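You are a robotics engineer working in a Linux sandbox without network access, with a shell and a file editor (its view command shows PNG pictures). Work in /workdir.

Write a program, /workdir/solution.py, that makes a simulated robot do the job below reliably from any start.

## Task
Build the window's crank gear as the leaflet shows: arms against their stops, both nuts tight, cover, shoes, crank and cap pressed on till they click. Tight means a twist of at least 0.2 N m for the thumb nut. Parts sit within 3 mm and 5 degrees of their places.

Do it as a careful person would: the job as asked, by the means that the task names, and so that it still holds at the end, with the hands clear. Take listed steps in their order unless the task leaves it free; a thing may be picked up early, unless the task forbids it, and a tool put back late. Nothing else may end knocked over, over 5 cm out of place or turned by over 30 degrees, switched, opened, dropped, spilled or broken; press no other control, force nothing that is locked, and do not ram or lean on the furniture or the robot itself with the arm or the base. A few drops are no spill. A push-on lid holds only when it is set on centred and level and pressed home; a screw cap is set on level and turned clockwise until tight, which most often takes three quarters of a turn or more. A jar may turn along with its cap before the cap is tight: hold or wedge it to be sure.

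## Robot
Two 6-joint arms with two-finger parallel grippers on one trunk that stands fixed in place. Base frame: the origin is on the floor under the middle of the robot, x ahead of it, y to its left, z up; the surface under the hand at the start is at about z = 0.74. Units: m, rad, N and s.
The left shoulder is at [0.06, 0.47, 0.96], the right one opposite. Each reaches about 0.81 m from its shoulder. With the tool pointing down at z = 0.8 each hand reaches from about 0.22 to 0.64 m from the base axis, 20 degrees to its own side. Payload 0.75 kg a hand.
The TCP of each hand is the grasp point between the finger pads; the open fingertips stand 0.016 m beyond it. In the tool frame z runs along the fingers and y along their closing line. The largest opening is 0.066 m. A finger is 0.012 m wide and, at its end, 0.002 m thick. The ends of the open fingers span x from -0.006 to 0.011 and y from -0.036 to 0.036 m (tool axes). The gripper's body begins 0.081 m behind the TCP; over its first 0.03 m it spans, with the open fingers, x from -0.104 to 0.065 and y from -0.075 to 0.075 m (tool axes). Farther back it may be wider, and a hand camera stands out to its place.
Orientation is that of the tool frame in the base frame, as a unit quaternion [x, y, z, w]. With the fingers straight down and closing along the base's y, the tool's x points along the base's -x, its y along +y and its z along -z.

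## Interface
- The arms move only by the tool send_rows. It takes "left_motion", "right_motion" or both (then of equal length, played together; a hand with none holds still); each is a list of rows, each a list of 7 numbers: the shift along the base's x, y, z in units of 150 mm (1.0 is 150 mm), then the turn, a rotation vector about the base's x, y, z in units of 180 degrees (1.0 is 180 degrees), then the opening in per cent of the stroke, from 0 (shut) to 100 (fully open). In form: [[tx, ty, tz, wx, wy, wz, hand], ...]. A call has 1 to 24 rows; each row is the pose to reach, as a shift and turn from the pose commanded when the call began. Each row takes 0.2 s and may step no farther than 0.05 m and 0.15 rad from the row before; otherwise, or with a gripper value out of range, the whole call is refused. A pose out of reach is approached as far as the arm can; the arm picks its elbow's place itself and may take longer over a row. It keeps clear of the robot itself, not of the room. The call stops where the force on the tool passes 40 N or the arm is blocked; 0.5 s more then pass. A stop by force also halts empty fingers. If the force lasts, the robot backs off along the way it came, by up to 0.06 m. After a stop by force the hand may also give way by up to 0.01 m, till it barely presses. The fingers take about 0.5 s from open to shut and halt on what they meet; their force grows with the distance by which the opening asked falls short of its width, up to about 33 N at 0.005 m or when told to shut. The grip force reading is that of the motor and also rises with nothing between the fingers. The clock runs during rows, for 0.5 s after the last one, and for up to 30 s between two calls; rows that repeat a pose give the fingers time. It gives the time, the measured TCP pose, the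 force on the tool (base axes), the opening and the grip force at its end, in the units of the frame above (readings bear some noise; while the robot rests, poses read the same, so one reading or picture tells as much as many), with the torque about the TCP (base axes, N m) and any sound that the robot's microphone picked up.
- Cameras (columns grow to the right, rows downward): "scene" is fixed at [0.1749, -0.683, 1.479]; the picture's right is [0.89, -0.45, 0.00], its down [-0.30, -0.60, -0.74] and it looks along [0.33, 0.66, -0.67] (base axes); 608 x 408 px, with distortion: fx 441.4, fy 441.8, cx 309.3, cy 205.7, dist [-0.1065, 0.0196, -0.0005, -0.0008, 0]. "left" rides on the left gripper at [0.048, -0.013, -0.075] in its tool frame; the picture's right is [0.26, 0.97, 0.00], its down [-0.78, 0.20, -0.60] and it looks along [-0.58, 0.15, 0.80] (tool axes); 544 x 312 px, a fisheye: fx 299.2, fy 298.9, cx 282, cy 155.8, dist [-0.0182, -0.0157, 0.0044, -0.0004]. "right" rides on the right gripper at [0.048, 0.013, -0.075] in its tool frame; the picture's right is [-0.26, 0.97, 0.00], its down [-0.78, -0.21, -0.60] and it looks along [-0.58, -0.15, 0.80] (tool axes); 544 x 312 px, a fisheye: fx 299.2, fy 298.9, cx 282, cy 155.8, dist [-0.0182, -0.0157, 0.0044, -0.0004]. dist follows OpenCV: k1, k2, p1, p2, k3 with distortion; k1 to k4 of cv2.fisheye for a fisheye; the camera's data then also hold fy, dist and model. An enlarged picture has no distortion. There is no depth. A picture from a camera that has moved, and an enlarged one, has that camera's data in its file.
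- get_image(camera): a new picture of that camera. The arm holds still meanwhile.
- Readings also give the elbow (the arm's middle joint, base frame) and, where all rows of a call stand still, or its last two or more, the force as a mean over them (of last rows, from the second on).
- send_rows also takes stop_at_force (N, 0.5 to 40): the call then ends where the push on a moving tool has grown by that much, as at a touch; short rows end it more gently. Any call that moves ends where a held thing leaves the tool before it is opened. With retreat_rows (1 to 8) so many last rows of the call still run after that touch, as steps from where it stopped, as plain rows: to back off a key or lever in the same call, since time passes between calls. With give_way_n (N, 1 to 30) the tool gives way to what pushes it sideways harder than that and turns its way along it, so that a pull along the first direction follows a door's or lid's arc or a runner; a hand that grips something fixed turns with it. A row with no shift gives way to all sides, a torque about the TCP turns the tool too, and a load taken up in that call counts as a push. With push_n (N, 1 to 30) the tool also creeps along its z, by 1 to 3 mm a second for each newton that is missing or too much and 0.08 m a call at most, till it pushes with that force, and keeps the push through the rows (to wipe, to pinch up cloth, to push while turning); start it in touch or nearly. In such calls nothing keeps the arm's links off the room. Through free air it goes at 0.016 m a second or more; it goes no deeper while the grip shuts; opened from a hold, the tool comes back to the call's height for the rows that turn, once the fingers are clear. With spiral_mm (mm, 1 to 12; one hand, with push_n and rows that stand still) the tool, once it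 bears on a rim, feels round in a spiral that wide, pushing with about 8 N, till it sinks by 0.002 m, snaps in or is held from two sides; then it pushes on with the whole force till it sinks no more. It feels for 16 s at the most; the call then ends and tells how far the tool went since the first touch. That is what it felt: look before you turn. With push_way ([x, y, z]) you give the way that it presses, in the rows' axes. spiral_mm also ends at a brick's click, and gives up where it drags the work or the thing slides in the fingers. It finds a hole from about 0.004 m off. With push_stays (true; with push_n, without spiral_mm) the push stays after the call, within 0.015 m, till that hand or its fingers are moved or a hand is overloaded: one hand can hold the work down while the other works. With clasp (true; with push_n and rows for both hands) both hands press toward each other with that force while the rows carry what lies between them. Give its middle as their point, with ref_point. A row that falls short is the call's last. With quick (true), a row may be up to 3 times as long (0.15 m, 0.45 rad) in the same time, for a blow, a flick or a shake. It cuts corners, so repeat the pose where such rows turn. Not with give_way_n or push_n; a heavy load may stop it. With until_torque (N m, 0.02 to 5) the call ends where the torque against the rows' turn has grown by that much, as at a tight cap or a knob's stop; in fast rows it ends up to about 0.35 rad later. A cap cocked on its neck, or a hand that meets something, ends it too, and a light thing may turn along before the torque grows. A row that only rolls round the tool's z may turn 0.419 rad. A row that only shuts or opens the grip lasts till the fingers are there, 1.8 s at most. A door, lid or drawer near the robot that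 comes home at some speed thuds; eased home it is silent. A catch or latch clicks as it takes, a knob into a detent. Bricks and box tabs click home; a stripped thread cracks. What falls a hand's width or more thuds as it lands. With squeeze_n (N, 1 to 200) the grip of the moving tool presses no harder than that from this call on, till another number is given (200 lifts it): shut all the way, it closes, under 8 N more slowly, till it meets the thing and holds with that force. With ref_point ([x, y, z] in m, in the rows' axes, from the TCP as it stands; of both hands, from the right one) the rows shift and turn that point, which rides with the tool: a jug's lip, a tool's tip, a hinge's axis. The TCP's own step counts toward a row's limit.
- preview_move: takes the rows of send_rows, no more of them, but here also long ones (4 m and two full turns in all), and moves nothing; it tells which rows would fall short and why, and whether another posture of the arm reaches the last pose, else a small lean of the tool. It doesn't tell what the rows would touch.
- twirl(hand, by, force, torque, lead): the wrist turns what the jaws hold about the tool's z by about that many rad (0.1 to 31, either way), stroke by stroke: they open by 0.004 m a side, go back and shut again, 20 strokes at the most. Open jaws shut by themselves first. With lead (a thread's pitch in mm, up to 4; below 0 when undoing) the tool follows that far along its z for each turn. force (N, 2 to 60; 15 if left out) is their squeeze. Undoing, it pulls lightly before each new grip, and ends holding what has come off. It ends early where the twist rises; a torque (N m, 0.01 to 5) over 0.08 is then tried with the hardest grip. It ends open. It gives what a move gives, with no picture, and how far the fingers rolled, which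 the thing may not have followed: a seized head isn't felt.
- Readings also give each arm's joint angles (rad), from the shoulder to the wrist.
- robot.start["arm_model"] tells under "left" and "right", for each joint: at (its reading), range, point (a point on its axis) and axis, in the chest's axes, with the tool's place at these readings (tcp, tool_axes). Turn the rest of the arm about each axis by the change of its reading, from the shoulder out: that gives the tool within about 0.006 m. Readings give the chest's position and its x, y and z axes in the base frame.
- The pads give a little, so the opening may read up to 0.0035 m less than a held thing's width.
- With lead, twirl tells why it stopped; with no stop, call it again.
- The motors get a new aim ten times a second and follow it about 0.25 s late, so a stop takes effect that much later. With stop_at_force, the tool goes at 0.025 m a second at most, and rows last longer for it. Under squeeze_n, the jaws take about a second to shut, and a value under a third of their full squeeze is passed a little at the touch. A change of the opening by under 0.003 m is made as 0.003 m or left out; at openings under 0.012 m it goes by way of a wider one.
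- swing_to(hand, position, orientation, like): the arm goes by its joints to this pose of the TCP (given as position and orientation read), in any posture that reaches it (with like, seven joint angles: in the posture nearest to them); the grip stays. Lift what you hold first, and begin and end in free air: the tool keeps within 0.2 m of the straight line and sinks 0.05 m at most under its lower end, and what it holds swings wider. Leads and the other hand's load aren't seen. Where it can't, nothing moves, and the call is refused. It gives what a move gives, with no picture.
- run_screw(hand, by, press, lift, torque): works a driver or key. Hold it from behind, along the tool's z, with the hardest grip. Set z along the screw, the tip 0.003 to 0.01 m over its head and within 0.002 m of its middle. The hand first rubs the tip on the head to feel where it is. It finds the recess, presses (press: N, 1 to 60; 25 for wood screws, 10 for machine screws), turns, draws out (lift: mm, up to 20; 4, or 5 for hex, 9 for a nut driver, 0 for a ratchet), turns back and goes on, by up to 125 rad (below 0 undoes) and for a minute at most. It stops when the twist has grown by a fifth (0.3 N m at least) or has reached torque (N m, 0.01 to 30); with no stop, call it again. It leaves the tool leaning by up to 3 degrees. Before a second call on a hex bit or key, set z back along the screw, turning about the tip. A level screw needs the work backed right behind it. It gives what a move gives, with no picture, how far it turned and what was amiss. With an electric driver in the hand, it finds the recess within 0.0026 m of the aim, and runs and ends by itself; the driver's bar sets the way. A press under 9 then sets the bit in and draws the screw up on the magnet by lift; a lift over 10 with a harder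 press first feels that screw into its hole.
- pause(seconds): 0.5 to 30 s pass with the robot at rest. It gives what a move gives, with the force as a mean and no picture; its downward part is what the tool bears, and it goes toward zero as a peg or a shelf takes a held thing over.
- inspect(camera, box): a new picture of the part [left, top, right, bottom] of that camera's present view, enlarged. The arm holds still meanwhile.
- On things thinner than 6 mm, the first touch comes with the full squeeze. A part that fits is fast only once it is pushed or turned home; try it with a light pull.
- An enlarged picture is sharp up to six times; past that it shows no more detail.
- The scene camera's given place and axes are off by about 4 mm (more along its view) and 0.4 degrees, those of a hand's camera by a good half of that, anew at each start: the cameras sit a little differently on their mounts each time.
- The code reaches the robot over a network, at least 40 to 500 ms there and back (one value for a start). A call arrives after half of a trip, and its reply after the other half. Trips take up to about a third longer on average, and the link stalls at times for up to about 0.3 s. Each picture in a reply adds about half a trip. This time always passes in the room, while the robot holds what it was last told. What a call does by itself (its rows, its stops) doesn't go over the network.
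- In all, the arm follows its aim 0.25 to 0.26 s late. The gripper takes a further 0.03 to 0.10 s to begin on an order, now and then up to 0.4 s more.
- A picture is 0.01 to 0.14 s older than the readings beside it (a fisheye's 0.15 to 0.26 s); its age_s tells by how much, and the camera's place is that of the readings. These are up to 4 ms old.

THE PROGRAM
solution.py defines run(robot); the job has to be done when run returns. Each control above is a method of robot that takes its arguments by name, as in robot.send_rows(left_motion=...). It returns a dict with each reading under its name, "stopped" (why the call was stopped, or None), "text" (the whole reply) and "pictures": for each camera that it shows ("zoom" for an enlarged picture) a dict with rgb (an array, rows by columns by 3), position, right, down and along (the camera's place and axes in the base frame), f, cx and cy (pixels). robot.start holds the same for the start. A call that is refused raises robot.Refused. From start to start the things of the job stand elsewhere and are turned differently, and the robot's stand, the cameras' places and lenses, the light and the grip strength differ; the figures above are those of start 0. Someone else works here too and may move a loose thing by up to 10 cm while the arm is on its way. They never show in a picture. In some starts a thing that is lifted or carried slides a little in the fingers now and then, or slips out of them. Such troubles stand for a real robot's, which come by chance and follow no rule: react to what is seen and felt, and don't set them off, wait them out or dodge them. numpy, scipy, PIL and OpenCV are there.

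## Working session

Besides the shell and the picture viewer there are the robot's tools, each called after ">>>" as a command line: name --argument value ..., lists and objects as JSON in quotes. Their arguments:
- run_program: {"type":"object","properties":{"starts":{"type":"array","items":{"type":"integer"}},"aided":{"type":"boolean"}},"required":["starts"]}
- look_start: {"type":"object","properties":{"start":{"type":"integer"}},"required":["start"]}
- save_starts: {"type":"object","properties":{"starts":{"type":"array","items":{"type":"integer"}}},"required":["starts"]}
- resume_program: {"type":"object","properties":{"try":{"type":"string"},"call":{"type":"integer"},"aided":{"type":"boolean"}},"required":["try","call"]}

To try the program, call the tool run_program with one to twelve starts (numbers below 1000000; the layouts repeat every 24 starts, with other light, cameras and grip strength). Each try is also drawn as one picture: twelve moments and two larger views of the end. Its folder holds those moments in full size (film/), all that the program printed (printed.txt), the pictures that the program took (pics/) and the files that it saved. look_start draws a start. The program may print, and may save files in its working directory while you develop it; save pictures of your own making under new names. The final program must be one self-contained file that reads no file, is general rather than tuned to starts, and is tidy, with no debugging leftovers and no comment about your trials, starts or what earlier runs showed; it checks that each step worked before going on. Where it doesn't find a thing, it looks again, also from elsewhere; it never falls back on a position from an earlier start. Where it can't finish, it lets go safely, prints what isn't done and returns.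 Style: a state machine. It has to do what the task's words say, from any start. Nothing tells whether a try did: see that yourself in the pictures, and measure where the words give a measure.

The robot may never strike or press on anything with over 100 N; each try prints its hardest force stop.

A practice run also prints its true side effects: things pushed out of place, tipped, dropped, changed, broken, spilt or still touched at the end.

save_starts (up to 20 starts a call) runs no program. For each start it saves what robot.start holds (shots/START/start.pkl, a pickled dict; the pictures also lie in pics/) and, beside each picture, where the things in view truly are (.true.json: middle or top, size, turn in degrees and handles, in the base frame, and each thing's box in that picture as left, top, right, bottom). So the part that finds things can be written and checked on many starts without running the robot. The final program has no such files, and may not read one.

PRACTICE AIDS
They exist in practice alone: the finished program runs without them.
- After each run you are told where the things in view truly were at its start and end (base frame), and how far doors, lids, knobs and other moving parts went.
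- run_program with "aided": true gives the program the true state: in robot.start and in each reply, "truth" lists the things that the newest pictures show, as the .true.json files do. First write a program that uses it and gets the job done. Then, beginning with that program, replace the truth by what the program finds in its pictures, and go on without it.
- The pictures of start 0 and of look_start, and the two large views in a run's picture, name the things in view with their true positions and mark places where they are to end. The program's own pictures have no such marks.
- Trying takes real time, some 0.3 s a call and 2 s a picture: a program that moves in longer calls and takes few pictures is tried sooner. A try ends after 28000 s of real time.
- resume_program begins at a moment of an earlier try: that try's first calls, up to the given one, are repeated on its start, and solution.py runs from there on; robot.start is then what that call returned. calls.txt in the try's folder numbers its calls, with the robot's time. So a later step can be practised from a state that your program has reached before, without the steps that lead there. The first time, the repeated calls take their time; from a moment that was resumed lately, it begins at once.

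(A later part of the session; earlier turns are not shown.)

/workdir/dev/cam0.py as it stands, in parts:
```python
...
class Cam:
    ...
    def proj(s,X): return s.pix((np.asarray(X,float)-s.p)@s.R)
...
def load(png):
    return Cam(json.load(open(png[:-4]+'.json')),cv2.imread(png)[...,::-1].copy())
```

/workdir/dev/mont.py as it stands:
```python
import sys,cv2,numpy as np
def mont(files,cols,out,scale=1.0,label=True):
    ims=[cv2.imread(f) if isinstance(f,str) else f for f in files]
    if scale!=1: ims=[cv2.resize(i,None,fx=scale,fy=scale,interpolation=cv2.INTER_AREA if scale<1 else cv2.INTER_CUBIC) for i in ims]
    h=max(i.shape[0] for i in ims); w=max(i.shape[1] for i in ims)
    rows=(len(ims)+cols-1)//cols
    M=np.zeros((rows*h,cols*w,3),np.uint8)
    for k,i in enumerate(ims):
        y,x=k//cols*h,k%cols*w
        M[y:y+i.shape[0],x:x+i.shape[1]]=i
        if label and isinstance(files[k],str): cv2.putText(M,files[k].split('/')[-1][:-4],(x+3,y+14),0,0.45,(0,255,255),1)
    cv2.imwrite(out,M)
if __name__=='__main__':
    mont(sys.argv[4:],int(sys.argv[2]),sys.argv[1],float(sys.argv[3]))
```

View /tmp/m.png

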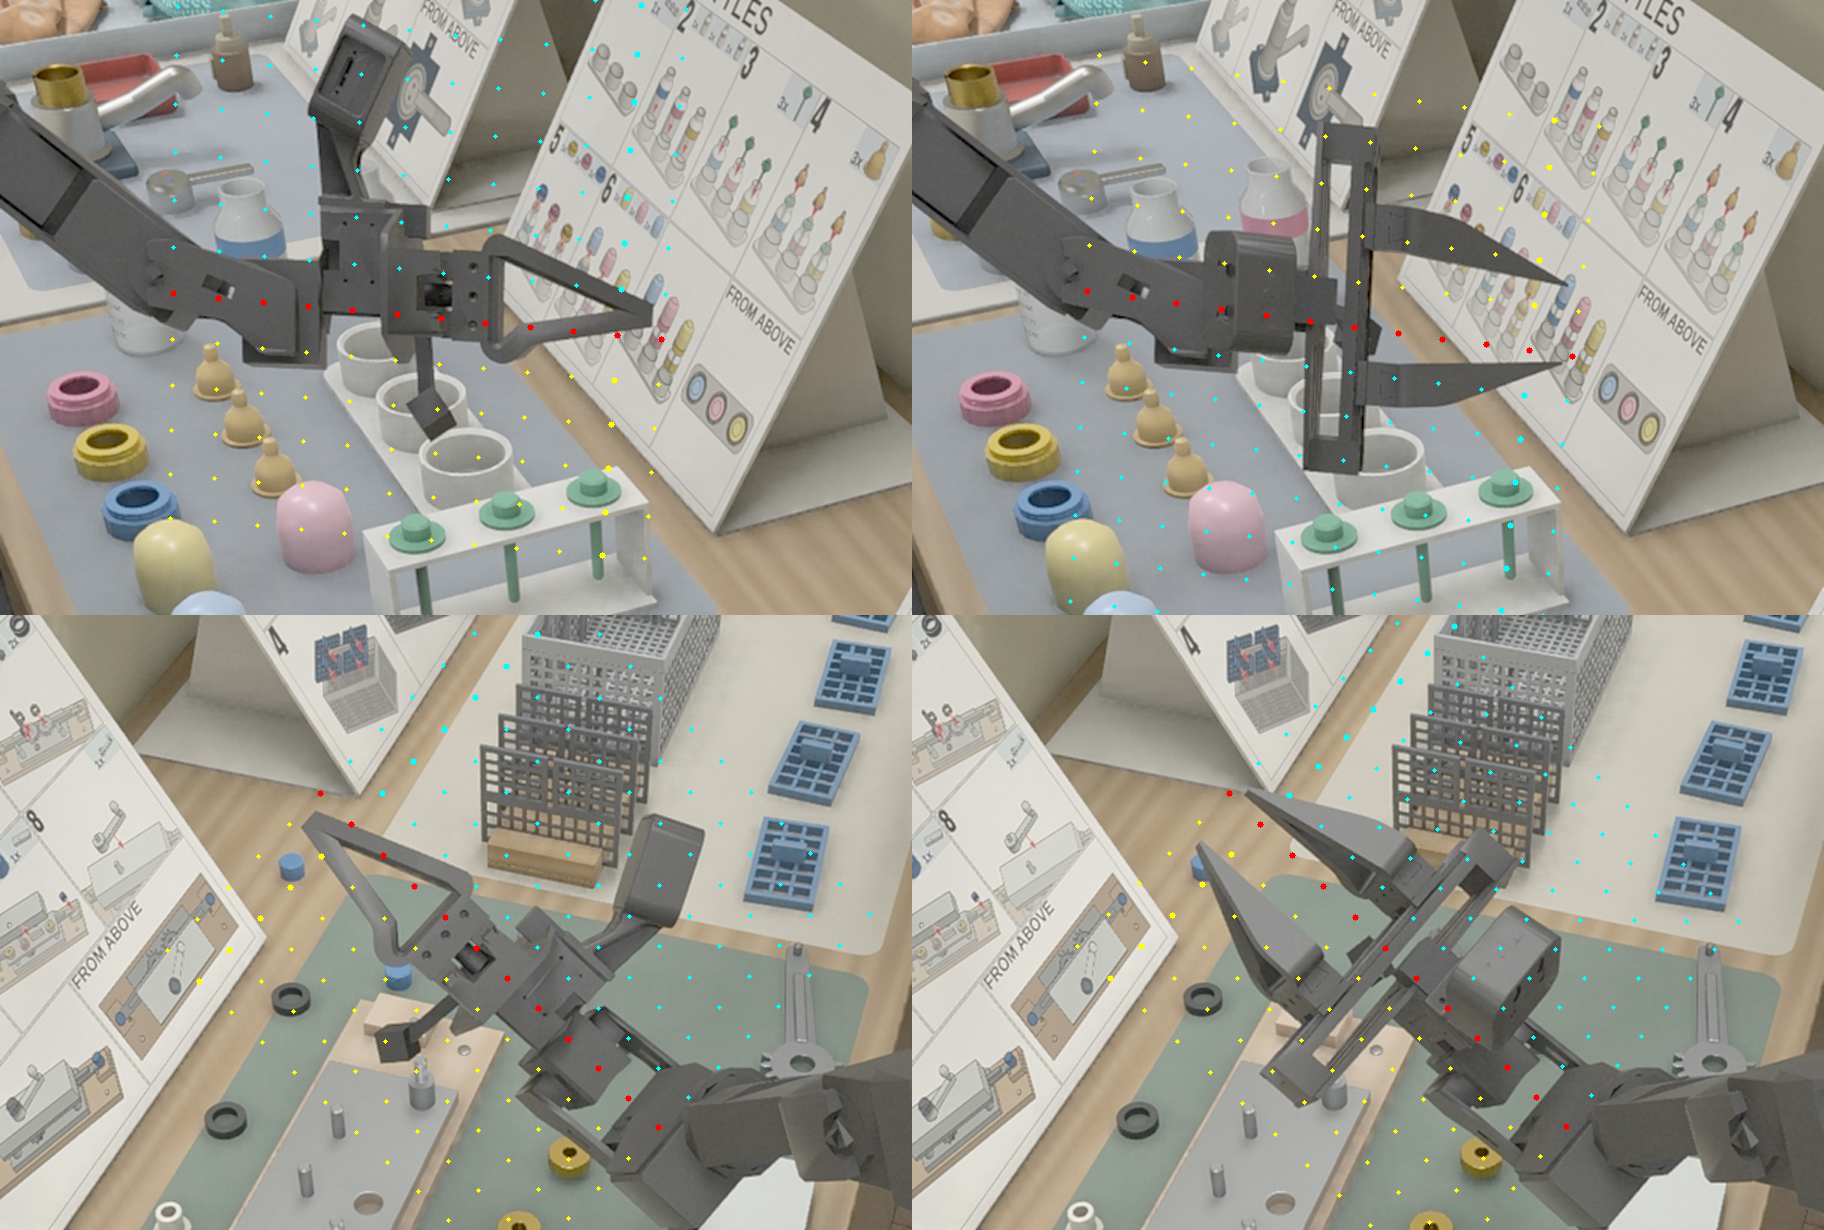

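```bash
cd /workdir
cat > dev/kin0.py <<'EOF'
import numpy as np
from scipy.spatial.transform import Rotation as Rot
def Rz(a): c,s=np.cos(a),np.sin(a); return np.array([[c,-s,0],[s,c,0],[0,0,1.]])
def Ry(a): c,s=np.cos(a),np.sin(a); return np.array([[c,0,s],[0,1.,0],[-s,0,c]])
def Rx(a): c,s=np.cos(a),np.sin(a); return np.array([[1.,0,0],[0,c,-s],[0,s,c]])
SH={'left':np.array([.06,.47,.96]),'right':np.array([.06,-.47,.96])}
SG={'left':np.array([-1,1,1,-1,1,-1.]),'right':np.ones(6)}
UP=np.array([.05955,0,.3]); L1=np.linalg.norm(UP); A1=np.arctan2(UP[0],UP[2]); L2=.3; L3=.2
def chain(h,q):
    R=Rz(q[0]); S=SH[h]; ax=[R[:,2],R[:,1],R[:,1]]; R=R@Ry(q[1]); E=S+R@UP; R=R@Ry(q[2]); W=E+R[:,2]*L2
    ax.append(R[:,2]); R=R@Rz(q[3]); ax.append(R[:,1]); R=R@Ry(q[4]); ax.append(R[:,2]); R=R@Rz(q[5])
    return W+R[:,2]*L3,R,np.array(ax),np.array([S,S,E,W,W,W])
def fk(h,q): return chain(h,q)[:2]
def jac(h,q):
    p,R,ax,pt=chain(h,q); return np.r_[np.cross(ax,p-pt).T,ax.T]
def ik(h,p,R):
    w=p-R[:,2]*L3-SH[h]; q0=np.arctan2(w[1],w[0]); d=np.linalg.norm(w)
    c=(d*d-L1*L1-L2*L2)/(2*L1*L2)
    if abs(c)>1: return None
    b=np.arccos(c); q1=np.arctan2(np.hypot(w[0],w[1]),w[2])-np.arctan2(L2*np.sin(b),L1+L2*np.cos(b))-A1; q2=b+A1
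    M=(Rz(q0)@Ry(q1+q2)).T@R
    return np.array([q0,q1,q2,np.arctan2(M[1,2],M[0,2]),np.arccos(np.clip(M[2,2],-1,1)),np.arctan2(M[2,1],-M[2,0])])
def qread(h,r): return np.array(r[h+'_joint angles'])[[0,1,3,4,5,6]]*SG[h]
def qfine(h,r):
    q=qread(h,r); p,R=fk(h,q); J=jac(h,q)
    e=np.r_[np.array(r[h+'_position'])-p,Rot.from_matrix(Rot.from_quat(r[h+'_orientation']).as_matrix()@R.T).as_rotvec()]
    w=np.r_[[1/1e-4]*3,[1/7e-4]*3]
    return q+np.linalg.lstsq(np.r_[J*w[:,None],np.eye(6)/4e-4],np.r_[e*w,np.zeros(6)],rcond=None)[0]
def tau(h,r): return jac(h,qread(h,r)).T@np.r_[r[h+'_contact_force'],r[h+'_wrist_torque']]
DOWN=np.array([[-1.,0,0],[0,1,0],[0,0,-1]])
def lean(h,p,t,az=0,roll=0):
    a=np.arctan2(p[1]-SH[h][1],p[0]-SH[h][0])+az
    return Rz(a)@Ry(-t)@DOWN@Rz(roll)
EOF
python3 -c "
import sys,pickle; sys.path.insert(0,'dev')
from kin0 import *
for s in (0,4,7):
    L=pickle.load(open(f'runs/006_start{s}/log.pkl','rb'))
    for h in ('left','right'):
        E=np.array([np.r_[np.array(r[h+'_position'])-fk(h,qread(h,r))[0], (Rot.from_quat(r[h+'_orientation'])*Rot.from_matrix(fk(h,qread(h,r))[1]).inv()).as_rotvec()] for n,k,r in L if h+'_position' in r])
        print(s,h,np.round(E.mean(0)*1e3,2),np.round(E.std(0)*1e3,2))
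    D=[];T=[]
    for n,k,r in L[-26:]:
        if 'cmd' in k and k['cmd'][0]=='right':
            D.append(ik(*k['cmd'])-qfine('right',r)); T.append(tau('right',r))
    D=np.array(D);T=np.array(T)
    for j in range(6): print(j,np.round(np.polyfit(D[:,j],T[:,j],1),2),np.round([D[:,j].min()*1e3,D[:,j].max()*1e3,T[:,j].min(),T[:,j].max(),np.corrcoef(D[:,j],T[:,j])[0,1]],2))
"
```

```text
0 left [0.11 0.04 0.21 0.56 0.2  0.69] [0.15 0.24 0.27 0.69 1.12 0.42]
0 right [ 0.02 -0.1   0.06  0.54 -0.62 -1.03] [0.23 0.28 0.38 0.88 1.07 1.3 ]
0 [-4.96  0.06] [ 3.04 12.94 -0.43  0.57 -0.04]
1 [16.96 -0.31] [-9.51 10.21 -1.71  1.4   0.13]
2 [-195.37   -1.78] [-22.18   1.41  -2.13   3.27  -0.81]
3 [0.44 0.04] [-3.786e+01 -2.629e+01 -7.000e-02  1.700e-01  2.000e-02]
4 [80.34  0.46] [-10.97   0.75  -1.07   2.07   0.31]
5 [-2.55  0.1 ] [13.91 34.85 -0.06  0.09 -0.48]
4 left [ 0.06  0.01  0.28 -0.05 -0.24 -0.93] [0.19 0.18 0.3  0.98 1.19 1.2 ]
4 right [-0.15  0.1   0.27  1.37  0.1  -0.7 ] [0.28 0.19 0.41 1.   0.9  1.38]
0 [-80.72   0.43] [ 1.31 11.49 -0.61  0.69 -0.54]
1 [15.47 -0.22] [-15.84   1.99  -1.38   1.27   0.14]
2 [-209.22   -3.35] [-23.97  -4.22  -2.44   2.77  -0.64]
3 [31.86  0.78] [-28.02 -22.81  -0.16   0.19   0.48]
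4 [-86.94   0.37] [ 0.7  12.65 -1.56  1.84 -0.21]
5 [-8.4   0.18] [14.93 26.28 -0.05  0.07 -0.8 ]
7 left [-0.23  0.   -0.04 -0.73  0.71  0.24] [0.12 0.19 0.3  1.01 0.99 0.68]
7 right [-0.02 -0.09  0.35  0.76 -0.38 -1.15] [0.25 0.19 0.34 0.94 1.13 1.02]
0 [-44.49   0.3 ] [ 6.6  14.29 -0.75  0.54 -0.28]
1 [77.34 -0.39] [-6.44 12.6  -1.26  1.04  0.65]
2 [-208.17   -2.28] [-23.85  -0.73  -2.04   2.84  -0.91]
3 [35.39  1.15] [-36.48 -31.7   -0.26   0.15   0.5 ]
4 [210.42   1.79] [-12.3   -0.54  -1.15   1.92   0.55]
5 [-9.32  0.28] [25.29 37.96 -0.08  0.08 -0.78]
```

```bash
cd /workdir; cat > dev/base1.py <<'EOF'
import pickle
LOG=[]
class Rec:
    def __init__(s,robot): s.robot=robot; s.start=robot.start; s.Refused=robot.Refused; LOG.append(('start',{},robot.start))
    def __getattr__(s,n):
        f=getattr(s.robot,n)
        def g(**kw):
            r=f(**kw); LOG.append((n,kw,r)); return r
        return g
def save(): pickle.dump(LOG,open('log.pkl','wb'))
class H:
    def __init__(s,robot,name):
        s.r=robot; s.n=name; s.last=robot.start; s.g=100
    def swing(s,p,R):
        s.last=s.r.swing_to(hand=s.n,position=[float(x) for x in p],orientation=[float(x) for x in Rot.from_matrix(R).as_quat()],like=[float(x) for x in np.insert(ik(s.n,p,R)*SG[s.n],2,0)])
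        s.p,s.R=np.array(p,float),R; LOG[-1][1]['cmd']=(s.n,s.p.copy(),R.copy()); return s.last
    def rows(s,poses,g=None,**kw):
        g=s.g if g is None else g
        rows=[[*((p-s.p)/.15),*(Rot.from_matrix(R@s.R.T).as_rotvec()/np.pi),g] for p,R in poses]
        s.last=s.r.send_rows(**{s.n+'_motion':[[float(x) for x in q] for q in rows]},**kw)
        s.p,s.R=poses[-1]; s.g=g; LOG[-1][1]['cmd']=(s.n,s.p.copy(),s.R.copy()); return s.last
    def move(s,p=None,R=None,g=None,step=0.04,hold=0,**kw):
        p=s.p if p is None else np.array(p,float); R=s.R if R is None else R
        d=p-s.p; w=Rot.from_matrix(R@s.R.T).as_rotvec()
        n=max(1,int(np.ceil(max(np.linalg.norm(d)/step,np.linalg.norm(w)/0.14))))
        if n+hold>24:
            s.move(s.p+d/2,Rot.from_rotvec(w/2).as_matrix()@s.R,g,step,**kw); return s.move(p,R,g,step,hold,**kw)
        return s.rows([(s.p+d*k/n,Rot.from_rotvec(w*k/n).as_matrix()@s.R) for k in list(range(1,n+1))+[n]*hold],g,**kw)
    def q(s): return qfine(s.n,s.last)
EOF
cat dev/kin0.py dev/base1.py dev/cam0.py > solution.py; cat >> solution.py <<'EOF'
JIG={0:(0.5325,-0.036),4:(0.535,-0.087),7:(0.535,0.067)}
def run(robot):
    k={0.3264:0,0.3459:4,0.3223:7}[robot.start['left_position'][0]]; J=np.r_[JIG[k],0.765]
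    robot=Rec(robot); rng=np.random.default_rng(k)
    A={h:H(robot,h) for h in ('left','right')}
    def park(h):
        p=np.array([0.30,0.47*(1 if h=='left' else -1),1.0]); A[h].swing(p,lean(h,p,0.2))
    park('left'); park('right')
    try:
      for h in ('right','left'):
        a=A[h]
        P=J+[-.02,0,0.10]; Q=lean(h,P,0.6)
        a.swing(P+[0,0,0.05],Q); a.move(P,Q)
        if h=='right':
            q0=ik(h,P,Q); seq=np.r_[np.arange(0,7),np.arange(7,-7,-1),np.arange(-7,0)]*0.005
            for i in range(30):
                a.rows([fk(h,q0+np.array([seq[(i+o)%28] for o in (0,0,14,7,20,3)])*[1,.7,.7,1,1,1])]*(3 if i%2 else 1))
        for roll in (0,1):
          n=0
          while n<(12 if roll==0 else 7):
            P=J+[rng.uniform(-.06,.02),rng.uniform(-.08,.08),rng.uniform(.07,.15)]
            if roll==0:
                t=rng.uniform(.2,.7); Q=lean(h,P,t,rng.uniform(-.6,.6),rng.uniform(-.6,.6))
            else:
                t=rng.uniform(.35,.65); Q=lean(h,P,t,rng.uniform(-.5,.5),rng.uniform(2.3,3.0)*(1 if h=='right' else -1)); P[2]+=.02
            q=ik(h,P,Q)
            if q is None or q[2]<0.55 or abs(q[5])>2.95 or abs(q[3])>1.5: continue
            if roll and (q[5]>0)!=(h=='right'): continue
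            if roll and n==0: a.swing(P+[-.03,0,.06],Q)
            a.move(P,Q,hold=2); robot.get_image(camera=h); n+=1
            if n%4==0:
                for d in (1,-1):
                    a.rows([fk(h,q+d*np.array([.03,-.03,.03,.05,.05,.05])),(P,Q),(P,Q),(P,Q)]); robot.get_image(camera=h)
        a.move(a.p+[-.03,0,.06]); park(h)
      sc=Cam(robot.start['pictures']['scene']); c=sc.proj(J); w=0.17*sc.f[0]/np.linalg.norm(J-sc.p)
      robot.inspect(camera='scene',box=[int(c[0]-w),int(c[1]-w*.67),int(c[0]+w),int(c[1]+w*.67)])
    finally: save()
EOF
```

```text
(no output)
```

>>> run_program --starts '[0,4,7]' --aided true

```text
start 0: the program ran to its end; ended at 181 s after 151 calls; force stops 0; side effects: none; picture: runs/007_start0/film.png
truly, at the start (base frame, m): pivot bushing middle [0.626, 0.18, 0.749], turned 168.0 degrees; toothed window arm middle [0.328, -0.254, 0.746], turned -95.0 degrees; spacer ring middle [0.632, -0.302, 0.744], turned -59.0 degrees; pivot bushing middle [0.451, -0.109, 0.749], turned 104.0 degrees; toothed window arm middle [0.455, -0.262, 0.746], turned -77.0 degrees; spacer ring middle [0.406, -0.116, 0.744], turned -100.0 degrees; bronze foot bearing middle [0.423, 0.126, 0.746], turned 40.0 degrees; pinion spindle middle [0.632, 0.024, 0.776], turned -155.0 degrees; gear top plate middle [0.316, 0.164, 0.748], turned -114.0 degrees; spindle collar middle [0.417, 0.205, 0.747], turned -23.0 degrees; track shoe middle [0.644, -0.164, 0.746], turned -63.0 degrees; thumb nut middle [0.434, 0.022, 0.747], turned 13.0 degrees; track shoe middle [0.704, -0.32, 0.746], turned 6.0 degrees; thumb nut middle [0.475, -0.021, 0.747], turned 173.0 degrees; gear cover middle [0.323, -0.061, 0.752], turned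 -86.0 degrees; spare window crank middle [0.471, 0.209, 0.755], turned -103.0 degrees
truly, at the end (base frame, m): pivot bushing middle [0.626, 0.18, 0.749], turned 168.0 degrees; toothed window arm middle [0.328, -0.254, 0.746], turned -95.0 degrees; spacer ring middle [0.632, -0.302, 0.744], turned -59.0 degrees; pivot bushing middle [0.451, -0.109, 0.749], turned 104.0 degrees; toothed window arm middle [0.455, -0.262, 0.746], turned -77.0 degrees; spacer ring middle [0.406, -0.116, 0.744], turned -100.0 degrees; bronze foot bearing middle [0.423, 0.126, 0.746], turned 40.0 degrees; pinion spindle middle [0.632, 0.024, 0.776], turned -155.0 degrees; gear top plate middle [0.316, 0.164, 0.748], turned -114.0 degrees; spindle collar middle [0.417, 0.205, 0.747], turned -23.0 degrees; track shoe middle [0.644, -0.164, 0.746], turned -63.0 degrees; thumb nut middle [0.434, 0.022, 0.747], turned 13.0 degrees; track shoe middle [0.704, -0.32, 0.746], turned 6.0 degrees; thumb nut middle [0.386, -0.03, 0.747], turned 180.0 degrees; gear cover middle [0.323, -0.061, 0.752], turned -86.0 degrees; spare window crank middle [0.471, 0.209, 0.755], turned -103.0 degrees

start 4: the program crashed; ended at 99 s after 91 calls; force stops 0; side effects: none; picture: runs/007_start4/film.png
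truly, at the start (base frame, m): pivot bushing middle [0.388, -0.007, 0.749], turned -136.0 degrees; toothed window arm middle [0.323, -0.287, 0.746], turned -86.0 degrees; spacer ring middle [0.678, -0.279, 0.744], turned 118.0 degrees; pivot bushing middle [0.433, 0.002, 0.749], turned 16.0 degrees; toothed window arm middle [0.436, -0.286, 0.746], turned -93.0 degrees; spacer ring middle [0.266, -0.114, 0.744], turned -93.0 degrees; bronze foot bearing middle [0.394, -0.137, 0.746], turned 120.0 degrees; pinion spindle middle [0.458, 0.195, 0.776], turned 43.0 degrees; gear top plate middle [0.36, 0.177, 0.748], turned -90.0 degrees; spindle collar middle [0.436, -0.134, 0.747], turned -57.0 degrees; track shoe middle [0.564, -0.278, 0.746], turned -117.0 degrees; thumb nut middle [0.421, -0.069, 0.747], turned 4.0 degrees; track shoe middle [0.686, -0.35, 0.746], turned -63.0 degrees; thumb nut middle [0.478, -0.081, 0.747], turned -46.0 degrees; gear cover middle [0.328, -0.099, 0.752], turned -90.0 degrees; spare window crank middle [0.422, 0.118, 0.755], turned -86.0 degrees
truly, at the end (base frame, m): pivot bushing middle [0.388, -0.007, 0.749], turned -136.0 degrees; toothed window arm middle [0.323, -0.287, 0.746], turned -86.0 degrees; spacer ring middle [0.678, -0.279, 0.744], turned 118.0 degrees; pivot bushing middle [0.433, 0.002, 0.749], turned 16.0 degrees; toothed window arm middle [0.436, -0.286, 0.746], turned -93.0 degrees; spacer ring middle [0.266, -0.114, 0.744], turned -93.0 degrees; bronze foot bearing middle [0.394, -0.137, 0.746], turned 120.0 degrees; pinion spindle middle [0.458, 0.195, 0.776], turned 43.0 degrees; gear top plate middle [0.36, 0.177, 0.748], turned -90.0 degrees; spindle collar middle [0.436, -0.134, 0.747], turned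 -57.0 degrees; track shoe middle [0.564, -0.278, 0.746], turned -117.0 degrees; thumb nut middle [0.421, -0.069, 0.747], turned 4.0 degrees; track shoe middle [0.686, -0.35, 0.746], turned -63.0 degrees; thumb nut middle [0.478, -0.081, 0.747], turned -46.0 degrees; gear cover middle [0.328, -0.099, 0.752], turned -90.0 degrees; spare window crank middle [0.422, 0.118, 0.755], turned -86.0 degrees
Traceback (most recent call last):
  File "solution.py", line 108, in run
    a.swing(P+[0,0,0.05],Q); a.move(P,Q)
    ~~~~~~~^^^^^^^^^^^^^^^^
  File "solution.py", line 48, in swing
    s.last=s.r.swing_to(hand=s.n,position=[float(x) for x in p],orientation=[float(x) for x in Rot.from_matrix(R).as_quat()],like=[float(x) for x in np.insert(ik(s.n,p,R)*SG[s.n],2,0)])
                                                                                                                                                               ~~~~~~~~~~~^~~~~~~~
TypeError: unsupported operand type(s) for *: 'NoneType' and 'float'

start 7: the program ran to its end; ended at 197 s after 151 calls; force stops 0; side effects: none; picture: runs/007_start7/film.png
truly, at the start (base frame, m): pivot bushing middle [0.389, 0.245, 0.749], turned -11.0 degrees; toothed window arm middle [0.313, -0.169, 0.746], turned -77.0 degrees; spacer ring middle [0.632, 0.033, 0.744], turned -107.0 degrees; pivot bushing middle [0.626, 0.12, 0.749], turned 52.0 degrees; toothed window arm middle [0.466, -0.142, 0.746], turned -51.0 degrees; spacer ring middle [0.637, -0.082, 0.744], turned -9.0 degrees; bronze foot bearing middle [0.36, 0.113, 0.746], turned 23.0 degrees; pinion spindle middle [0.634, 0.355, 0.776], turned 72.0 degrees; gear top plate middle [0.321, 0.264, 0.748], turned -87.0 degrees;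 spindle collar middle [0.441, 0.12, 0.747], turned 74.0 degrees; track shoe middle [0.577, -0.124, 0.746], turned 131.0 degrees; thumb nut middle [0.43, 0.066, 0.747], turned -87.0 degrees; track shoe middle [0.691, -0.208, 0.746], turned -49.0 degrees; thumb nut middle [0.419, 0.0, 0.747], turned 64.0 degrees; gear cover middle [0.301, 0.058, 0.752], turned -87.0 degrees; spare window crank middle [0.53, 0.247, 0.75], turned 2.0 degrees
truly, at the end (base frame, m): pivot bushing middle [0.389, 0.245, 0.749], turned -11.0 degrees; toothed window arm middle [0.313, -0.169, 0.746], turned -77.0 degrees; spacer ring middle [0.632, 0.033, 0.744], turned -107.0 degrees; pivot bushing middle [0.626, 0.12, 0.749], turned 52.0 degrees; toothed window arm middle [0.466, -0.142, 0.746], turned -51.0 degrees; spacer ring middle [0.637, -0.082, 0.744], turned -9.0 degrees; bronze foot bearing middle [0.36, 0.113, 0.746], turned 23.0 degrees; pinion spindle middle [0.634, 0.355, 0.776], turned 72.0 degrees; gear top plate middle [0.321, 0.264, 0.748], turned -87.0 degrees; spindle collar middle [0.441, 0.12, 0.747], turned 74.0 degrees; track shoe middle [0.577, -0.124, 0.746], turned 131.0 degrees; thumb nut middle [0.43, 0.066, 0.747], turned -87.0 degrees; track shoe middle [0.691, -0.208, 0.746], turned -49.0 degrees; thumb nut middle [0.419, 0.0, 0.747], turned 64.0 degrees; gear cover middle [0.301, 0.058, 0.752], turned -87.0 degrees; spare window crank middle [0.53, 0.247, 0.75], turned 2.0 degrees
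```

```bash
cd /workdir; cat > /tmp/a.py <<'EOF'
import sys,pickle; sys.path.insert(0,'dev')
from kin0 import *
for s in (0,4,7):
    L=pickle.load(open(f'runs/007_start{s}/log.pkl','rb'))
    D=[];T=[]
    for n,k,r in L[4:35]:
        D.append(ik(*k['cmd'])-qfine('right',r)); T.append(tau('right',r))
        if s==0: print(np.round((ik(*k['cmd'])-ik(*L[4][1]['cmd']))*1e3).astype(int),np.round(D[-1]*1e3,1),np.round(T[-1],2))
    D=np.array(D);T=np.array(T)
    for j in range(6): print(j,np.round(np.polyfit(D[:,j],T[:,j],1),2),np.round([D[:,j].min()*1e3,D[:,j].max()*1e3,T[:,j].min(),T[:,j].max(),np.corrcoef(D[:,j],T[:,j])[0,1]],2))
print(L[3][2]['text'][-400:])
EOF
python3 /tmp/a.py
```

```text
[0 0 0 0 0 0] [  2.1 -14.    5.   -3.1  -7.7  -0.1] [ 0.21 -1.85 -1.48  0.06 -0.47  0.03]
[  0   0   0  35 -30  15] [  2.1 -14.4   2.1  11.3 -11.5  -2. ] [ 0.12 -1.12 -1.19 -0.11 -0.45 -0.12]
[  5   3  -4  30 -35  20] [  6.3 -11.1  -3.9  -3.5 -11.3   2.5] [-0.43 -0.8   0.11 -0.07  0.24 -0.02]
[ 10   7  -7  25 -30  25] [  5.4 -11.2  -6.7  -3.1  -6.3   6. ] [-0.61 -0.25  0.86 -0.13  0.54 -0.04]
[ 15  11 -11  20 -25  30] [  5.   -9.8 -10.8  -1.1  -1.6   5.5] [-0.69 -0.3   0.99 -0.09  0.68  0.02]
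[ 20  14 -14  15 -20  35] [  5.2  -9.2 -14.   -1.1  -1.3   6.7] [-0.9   0.37  2.12 -0.27  1.23 -0.09]
[ 25  18 -18  10 -15  30] [  5.6 -11.1 -10.4  -2.1 -10.4  -3.2] [0.04 0.08 1.89 0.07 1.17 0.04]
[ 30  21 -21   5 -10  25] [  6.8  -7.5 -14.   -4.5   1.7  -3.4] [-0.16 -1.21  0.09  0.08  0.39  0.08]
[ 35  24 -24   0  -5  20] [  1.7  -8.6 -16.5   2.7  -2.   -3.4] [0.07 0.21 2.04 0.02 1.24 0.03]
[ 30  21 -21  -5   0  15] [ -3.1 -13.  -11.8  -5.2  -4.2  -1.2] [-0.52  0.16  1.66 -0.06  1.01  0.01]
[ 25  18 -18 -10   5  10] [ -7.4 -16.3  -8.4  -0.8   0.5  -6. ] [ 0.36 -0.51 -1.08  0.15 -0.55  0.08]
[ 20  14 -14 -15  10   5] [ -6.9 -19.5  -6.5   0.6   2.7  -5.3] [ 0.48 -0.13 -1.04  0.16 -0.71  0.1 ]
[ 15  11 -11 -20  15   0] [ -5.9 -22.8  -8.2   0.8   5.6  -7. ] [-0.19 -0.39 -1.2   0.07 -0.71  0.1 ]
[ 10   7  -7 -25  20  -5] [ -5.4 -26.8  -5.    0.8   3.3  -8.1] [ 0.05  0.41 -1.18  0.17 -0.94  0.16]
[  5   3  -4 -30  25 -10] [ -5.4 -29.2  -7.    1.   -2.2  -8.1] [-0.03  0.75 -0.72  0.11 -0.69  0.11]
[  0   0   0 -35  30 -15] [ -4.6 -32.2  -3.7  -4.   -4.5  -6.2] [-0.24  0.73 -0.86  0.04 -0.79  0.07]
[ -5  -4   4 -30  35 -20] [ -4.3 -35.2  -6.6  -2.1   0.9  -3.1] [ 0.52  0.55 -1.61  0.1  -1.16  0.03]
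[-10  -7   7 -25  30 -25] [ -6.2 -38.4  -3.3  -0.9  -7.2  -2.1] [ 0.08  1.49 -0.19  0.09 -0.54  0.09]
[-15 -10  10 -20  25 -30] [ -5.6 -38.7  -3.    2.9  -2.2  -4.1] [-0.3   0.24 -2.6  -0.05 -1.71  0.02]
[-20 -14  14 -15  20 -35] [ -5.9 -39.3   0.1   4.   -7.2  -7.2] [ 0.59  0.47 -1.75  0.13 -1.33  0.05]
[-25 -18  18 -10  15 -30] [ -2.6 -34.9  -8.1  -1.3  -1.4   6.6] [-0.24  0.53 -1.81 -0.06 -1.29 -0.02]
[-30 -21  21  -5  10 -25] [ -7.2 -37.5  -4.8   3.7 -10.3   4.7] [ 0.22  0.74 -0.69 -0.06 -0.7  -0.1 ]
[-35 -24  24   0   5 -20] [ -5.8 -38.9  -2.    3.   -2.7   0.9] [ 0.2   0.86 -2.02 -0.1  -1.45 -0.11]
[-30 -21  21   5   0 -15] [ -0.7 -35.3  -5.1  -0.5  -1.6   3.7] [ 0.16  0.52 -1.6   0.02 -1.08 -0.  ]
[-25 -18  18  10  -5 -10] [  4.2 -31.5  -8.4  -0.6  -6.2  -1.3] [ 0.25  0.67  0.18  0.06 -0.09  0.03]
[-20 -14  14  15 -10  -5] [  6.1 -27.3 -11.8  -1.3  -7.2   3.8] [-0.26  0.95  0.74 -0.19  0.36 -0.11]
[-15 -10  10  20 -15   0] [  3.8 -23.9  -6.8   3.8  -9.9  -0.1] [-0.43 -0.09 -0.42 -0.19 -0.2  -0.1 ]
[-10  -7   7  25 -20   5] [  4.  -20.2 -10.1   8.9 -10.1  -2.1] [-0.3   1.16  1.73 -0.13  0.94 -0.07]
[ -5  -4   4  30 -25  10] [  4.  -16.8 -10.1   2.  -13.2   2.8] [ 0.38  0.75  2.11 -0.09  1.28 -0.13]
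[  0   0   0  35 -30  15] [  3.4 -13.9 -12.    6.9 -10.6   0.9] [-0.25  0.12  1.72 -0.14  1.15 -0.08]
[  5   3  -4  30 -35  20] [  1.8 -12.4  -7.4  10.6  -9.6  -6.4] [-0.12 -0.92  0.39 -0.12  0.5  -0.09]
0 [-34.75  -0.07] [-7.44  6.83 -0.9   0.59 -0.48]
1 [-43.08  -0.84] [-39.32  -7.53  -1.85   1.49  -0.63]
2 [-214.99   -1.67] [-16.54   4.99  -2.6    2.12  -0.72]
3 [-8.01 -0.01] [-5.2  11.25 -0.27  0.17 -0.29]
4 [-71.92  -0.48] [-13.18   5.64  -1.71   1.28  -0.39]
5 [-1.124e+01 -1.000e-02] [-8.15  6.73 -0.13  0.16 -0.64]
0 [-4.139e+01  3.000e-02] [-8.71  7.28 -0.64  0.67 -0.63]
1 [-38.09  -0.5 ] [-38.75  -2.05  -2.06   1.44  -0.68]
2 [-229.35   -2.37] [-21.92   0.89  -2.4    2.43  -0.84]
3 [-15.84   0.02] [-7.99 10.55 -0.19  0.19 -0.79]
4 [-108.41   -0.3 ] [-11.64   3.84  -1.54   1.35  -0.41]
5 [-0.29  0.  ] [-10.26   6.54  -0.14   0.11  -0.02]
0 [-51.55   0.08] [-6.99  7.42 -1.14  1.18 -0.59]
1 [-39.95  -0.63] [-42.72  -4.69  -1.94   1.9   -0.4 ]
2 [26.62  0.47] [-29.75   5.48  -2.88   2.3    0.16]
3 [-16.41  -0.  ] [-6.84  8.84 -0.18  0.24 -0.51]
4 [-60.35  -0.16] [-22.05  10.83  -2.97   2.13  -0.4 ]
5 [-1.274e+01  1.000e-02] [-7.02  8.41 -0.15  0.11 -0.62]
, 0.8989]
right_orientation: [-0.404, 0.872, 0.117, 0.252]
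right_contact_force: [-8.7, -11.0, 0.3]
right_wrist_torque: [0.03, -0.04, -0.01]
right_gripper_width: 0.0661
right_finger_force: 0.0
right_joint angles: [0.867, 1.101, 0.0, 0.386, 0.002, 1.093, -0.003]
right_elbow: [0.2509, -0.246, 1.0431]
chest position: [-0.0, -0.0001, 0.96]
chest axes: [[1.0, 0.0, 0.0], [0.0, 1.0, 0.0], [0.0, 0.0, 1.0]]
```

```bash
cd /workdir; ls runs/007_start0/pics/*.png | wc -l; python3 dev/mont.py /tmp/m.png 3 1 $(ls runs/007_start0/pics/*_right.png | sed -n '2p;3p;4p;8p;9p;14p;20p;21p;22p;26p') runs/007_start{0,7}/pics/*zoom.png
```

```text
58
```

View /tmp/m.png

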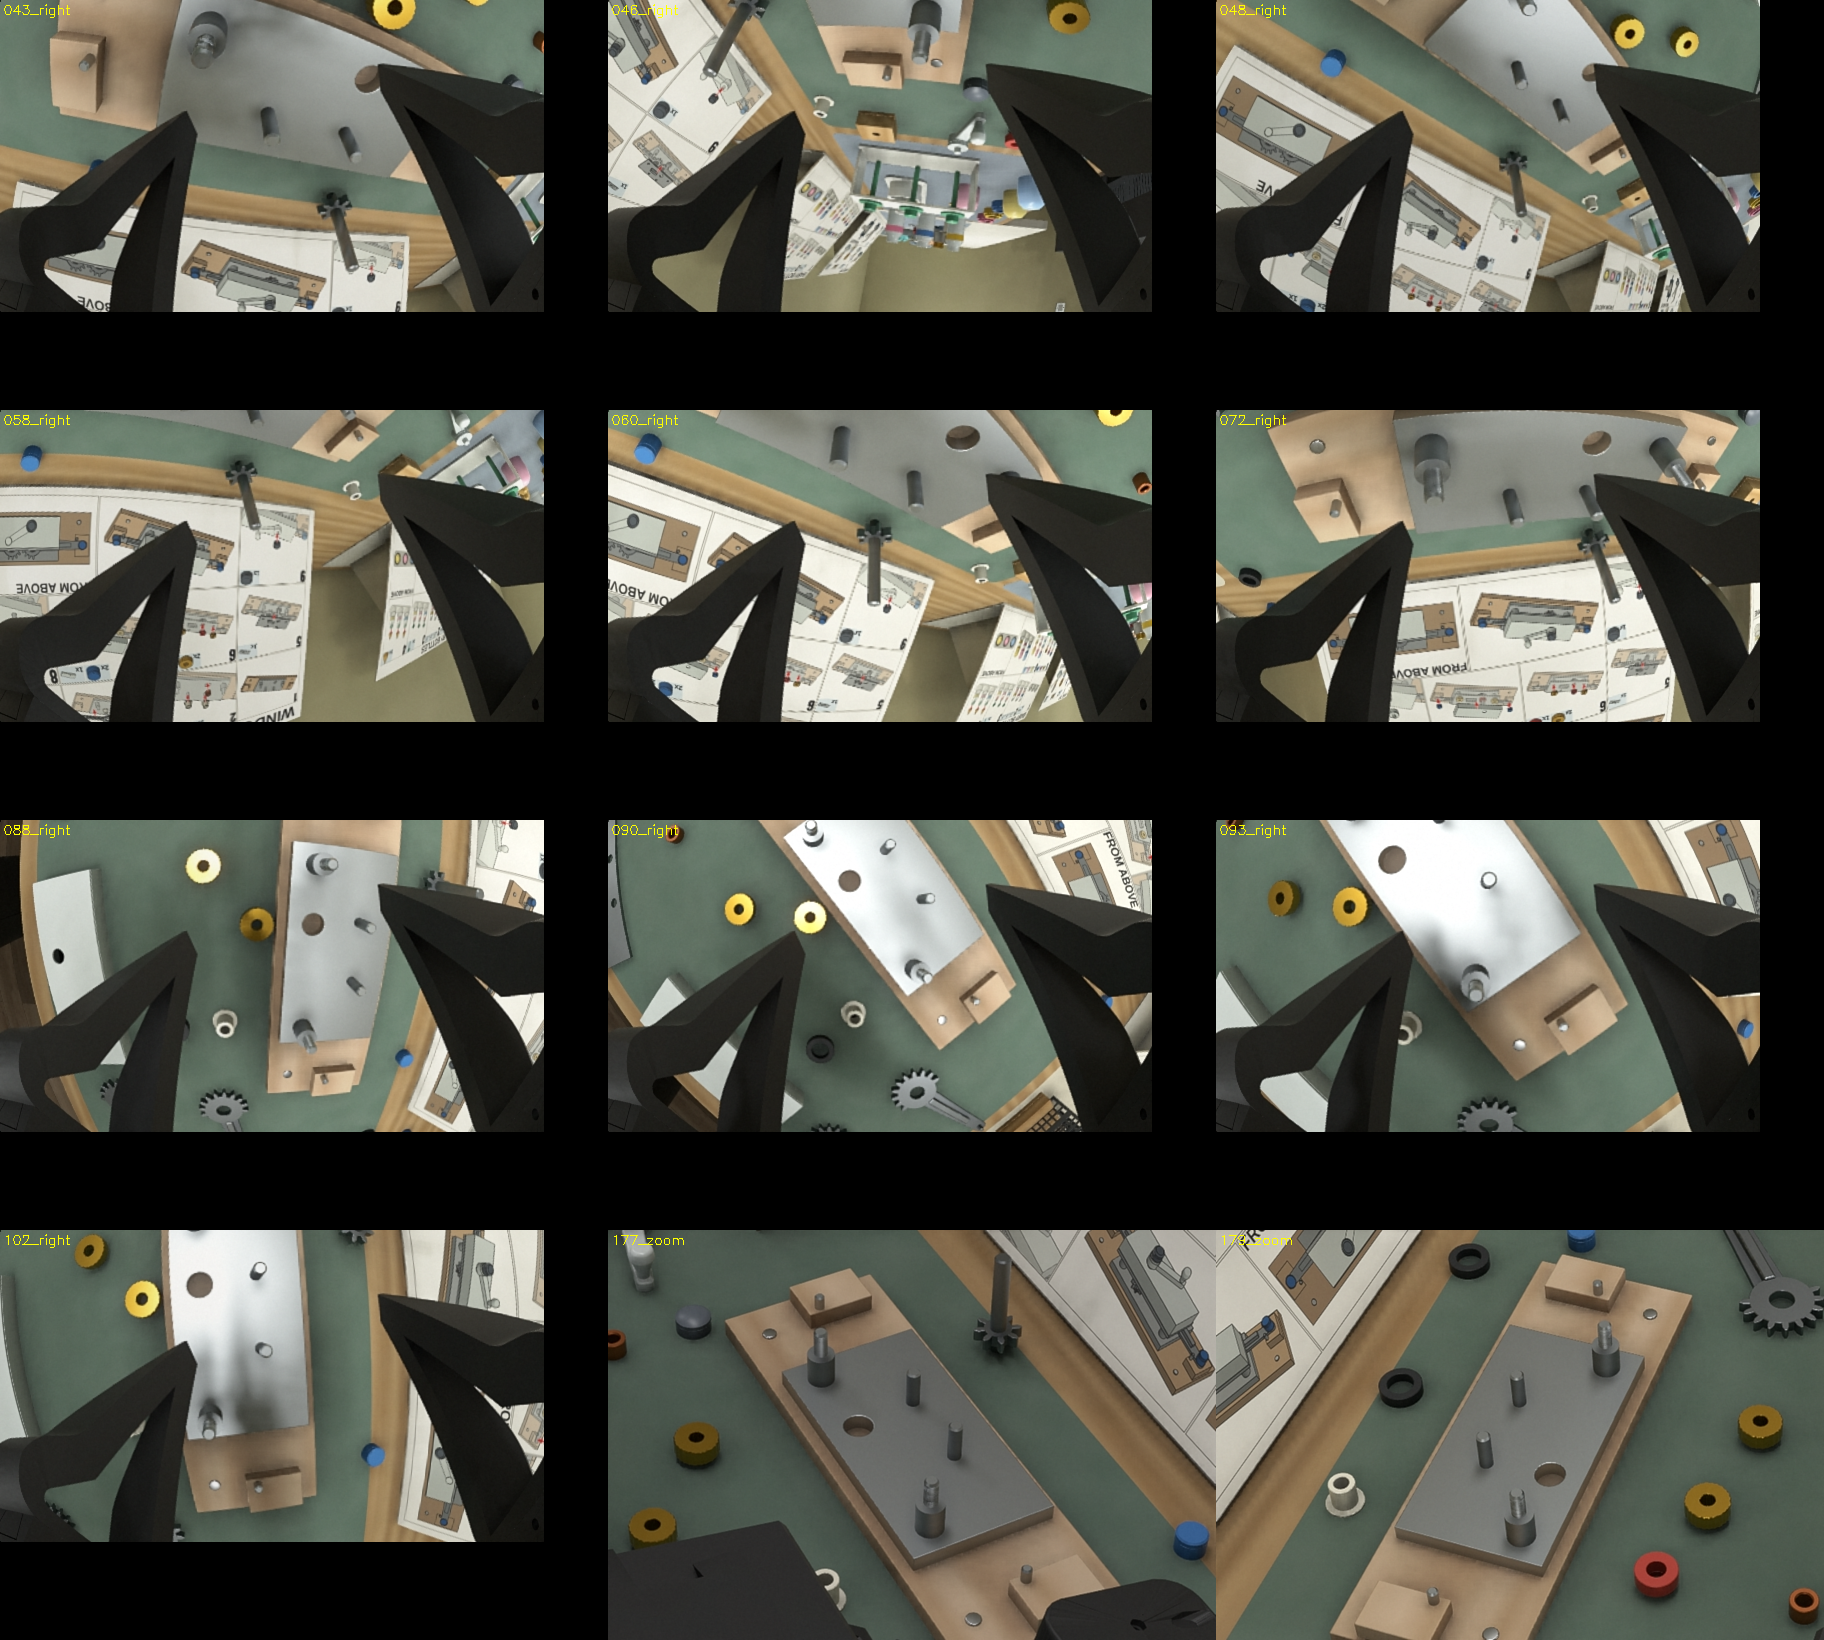

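```bash
cd /workdir
cat dev/kin0.py dev/base1.py dev/cam0.py > solution.py; cat >> solution.py <<'EOF'
JIG={0:(0.5325,-0.036),4:(0.535,-0.087),7:(0.535,0.067)}
def run(robot):
    k={0.3264:0,0.3459:4,0.3223:7}[robot.start['left_position'][0]]; J=np.r_[JIG[k],0.765]
    robot=Rec(robot)
    A={h:H(robot,h) for h in ('left','right')}
    def park(h):
        p=np.array([0.22,0.75*(1 if h=='left' else -1),1.05]); A[h].swing(p,lean(h,p,0.2))
    park('left'); park('right')
    try:
      sc=Cam(robot.start['pictures']['scene'])
      seen=set(); pts=[J+[0,y,0] for y in (-.1,0,.1)]
      for t in robot.start['truth']:
          if t['name'] not in seen: seen.add(t['name']); pts.append(np.array(t['centre']))
      pts.append(np.array({0:(.465,.125,.747),4:(.42,.05,.747),7:(.435,.24,.747)}[k]))
      for P in pts:
          c=sc.proj(P); robot.inspect(camera='scene',box=[int(c[0]-50),int(c[1]-33),int(c[0]+51),int(c[1]+34)])
      if k==0:
          h='right'; a=A[h]; P=np.array([.5,-.05,.88]); Q=lean(h,P,.5); a.swing(P,Q); q=ik(h,P,Q)
          for i in range(10): a.rows([(P,Q)]*(1 if i<5 else 5))
          c=q+np.array([0,-.024,-.008,0,-.004,0]); 
          for i in range(8): a.rows([fk(h,c+np.array([.01,.02,.012,.01,.012,.01])*(-1)**j*(1-j/16)) for j in range(16) for _ in range(1)]+[fk(h,c)]*2)
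    finally: save()
EOF
```

```text
(no output)
```

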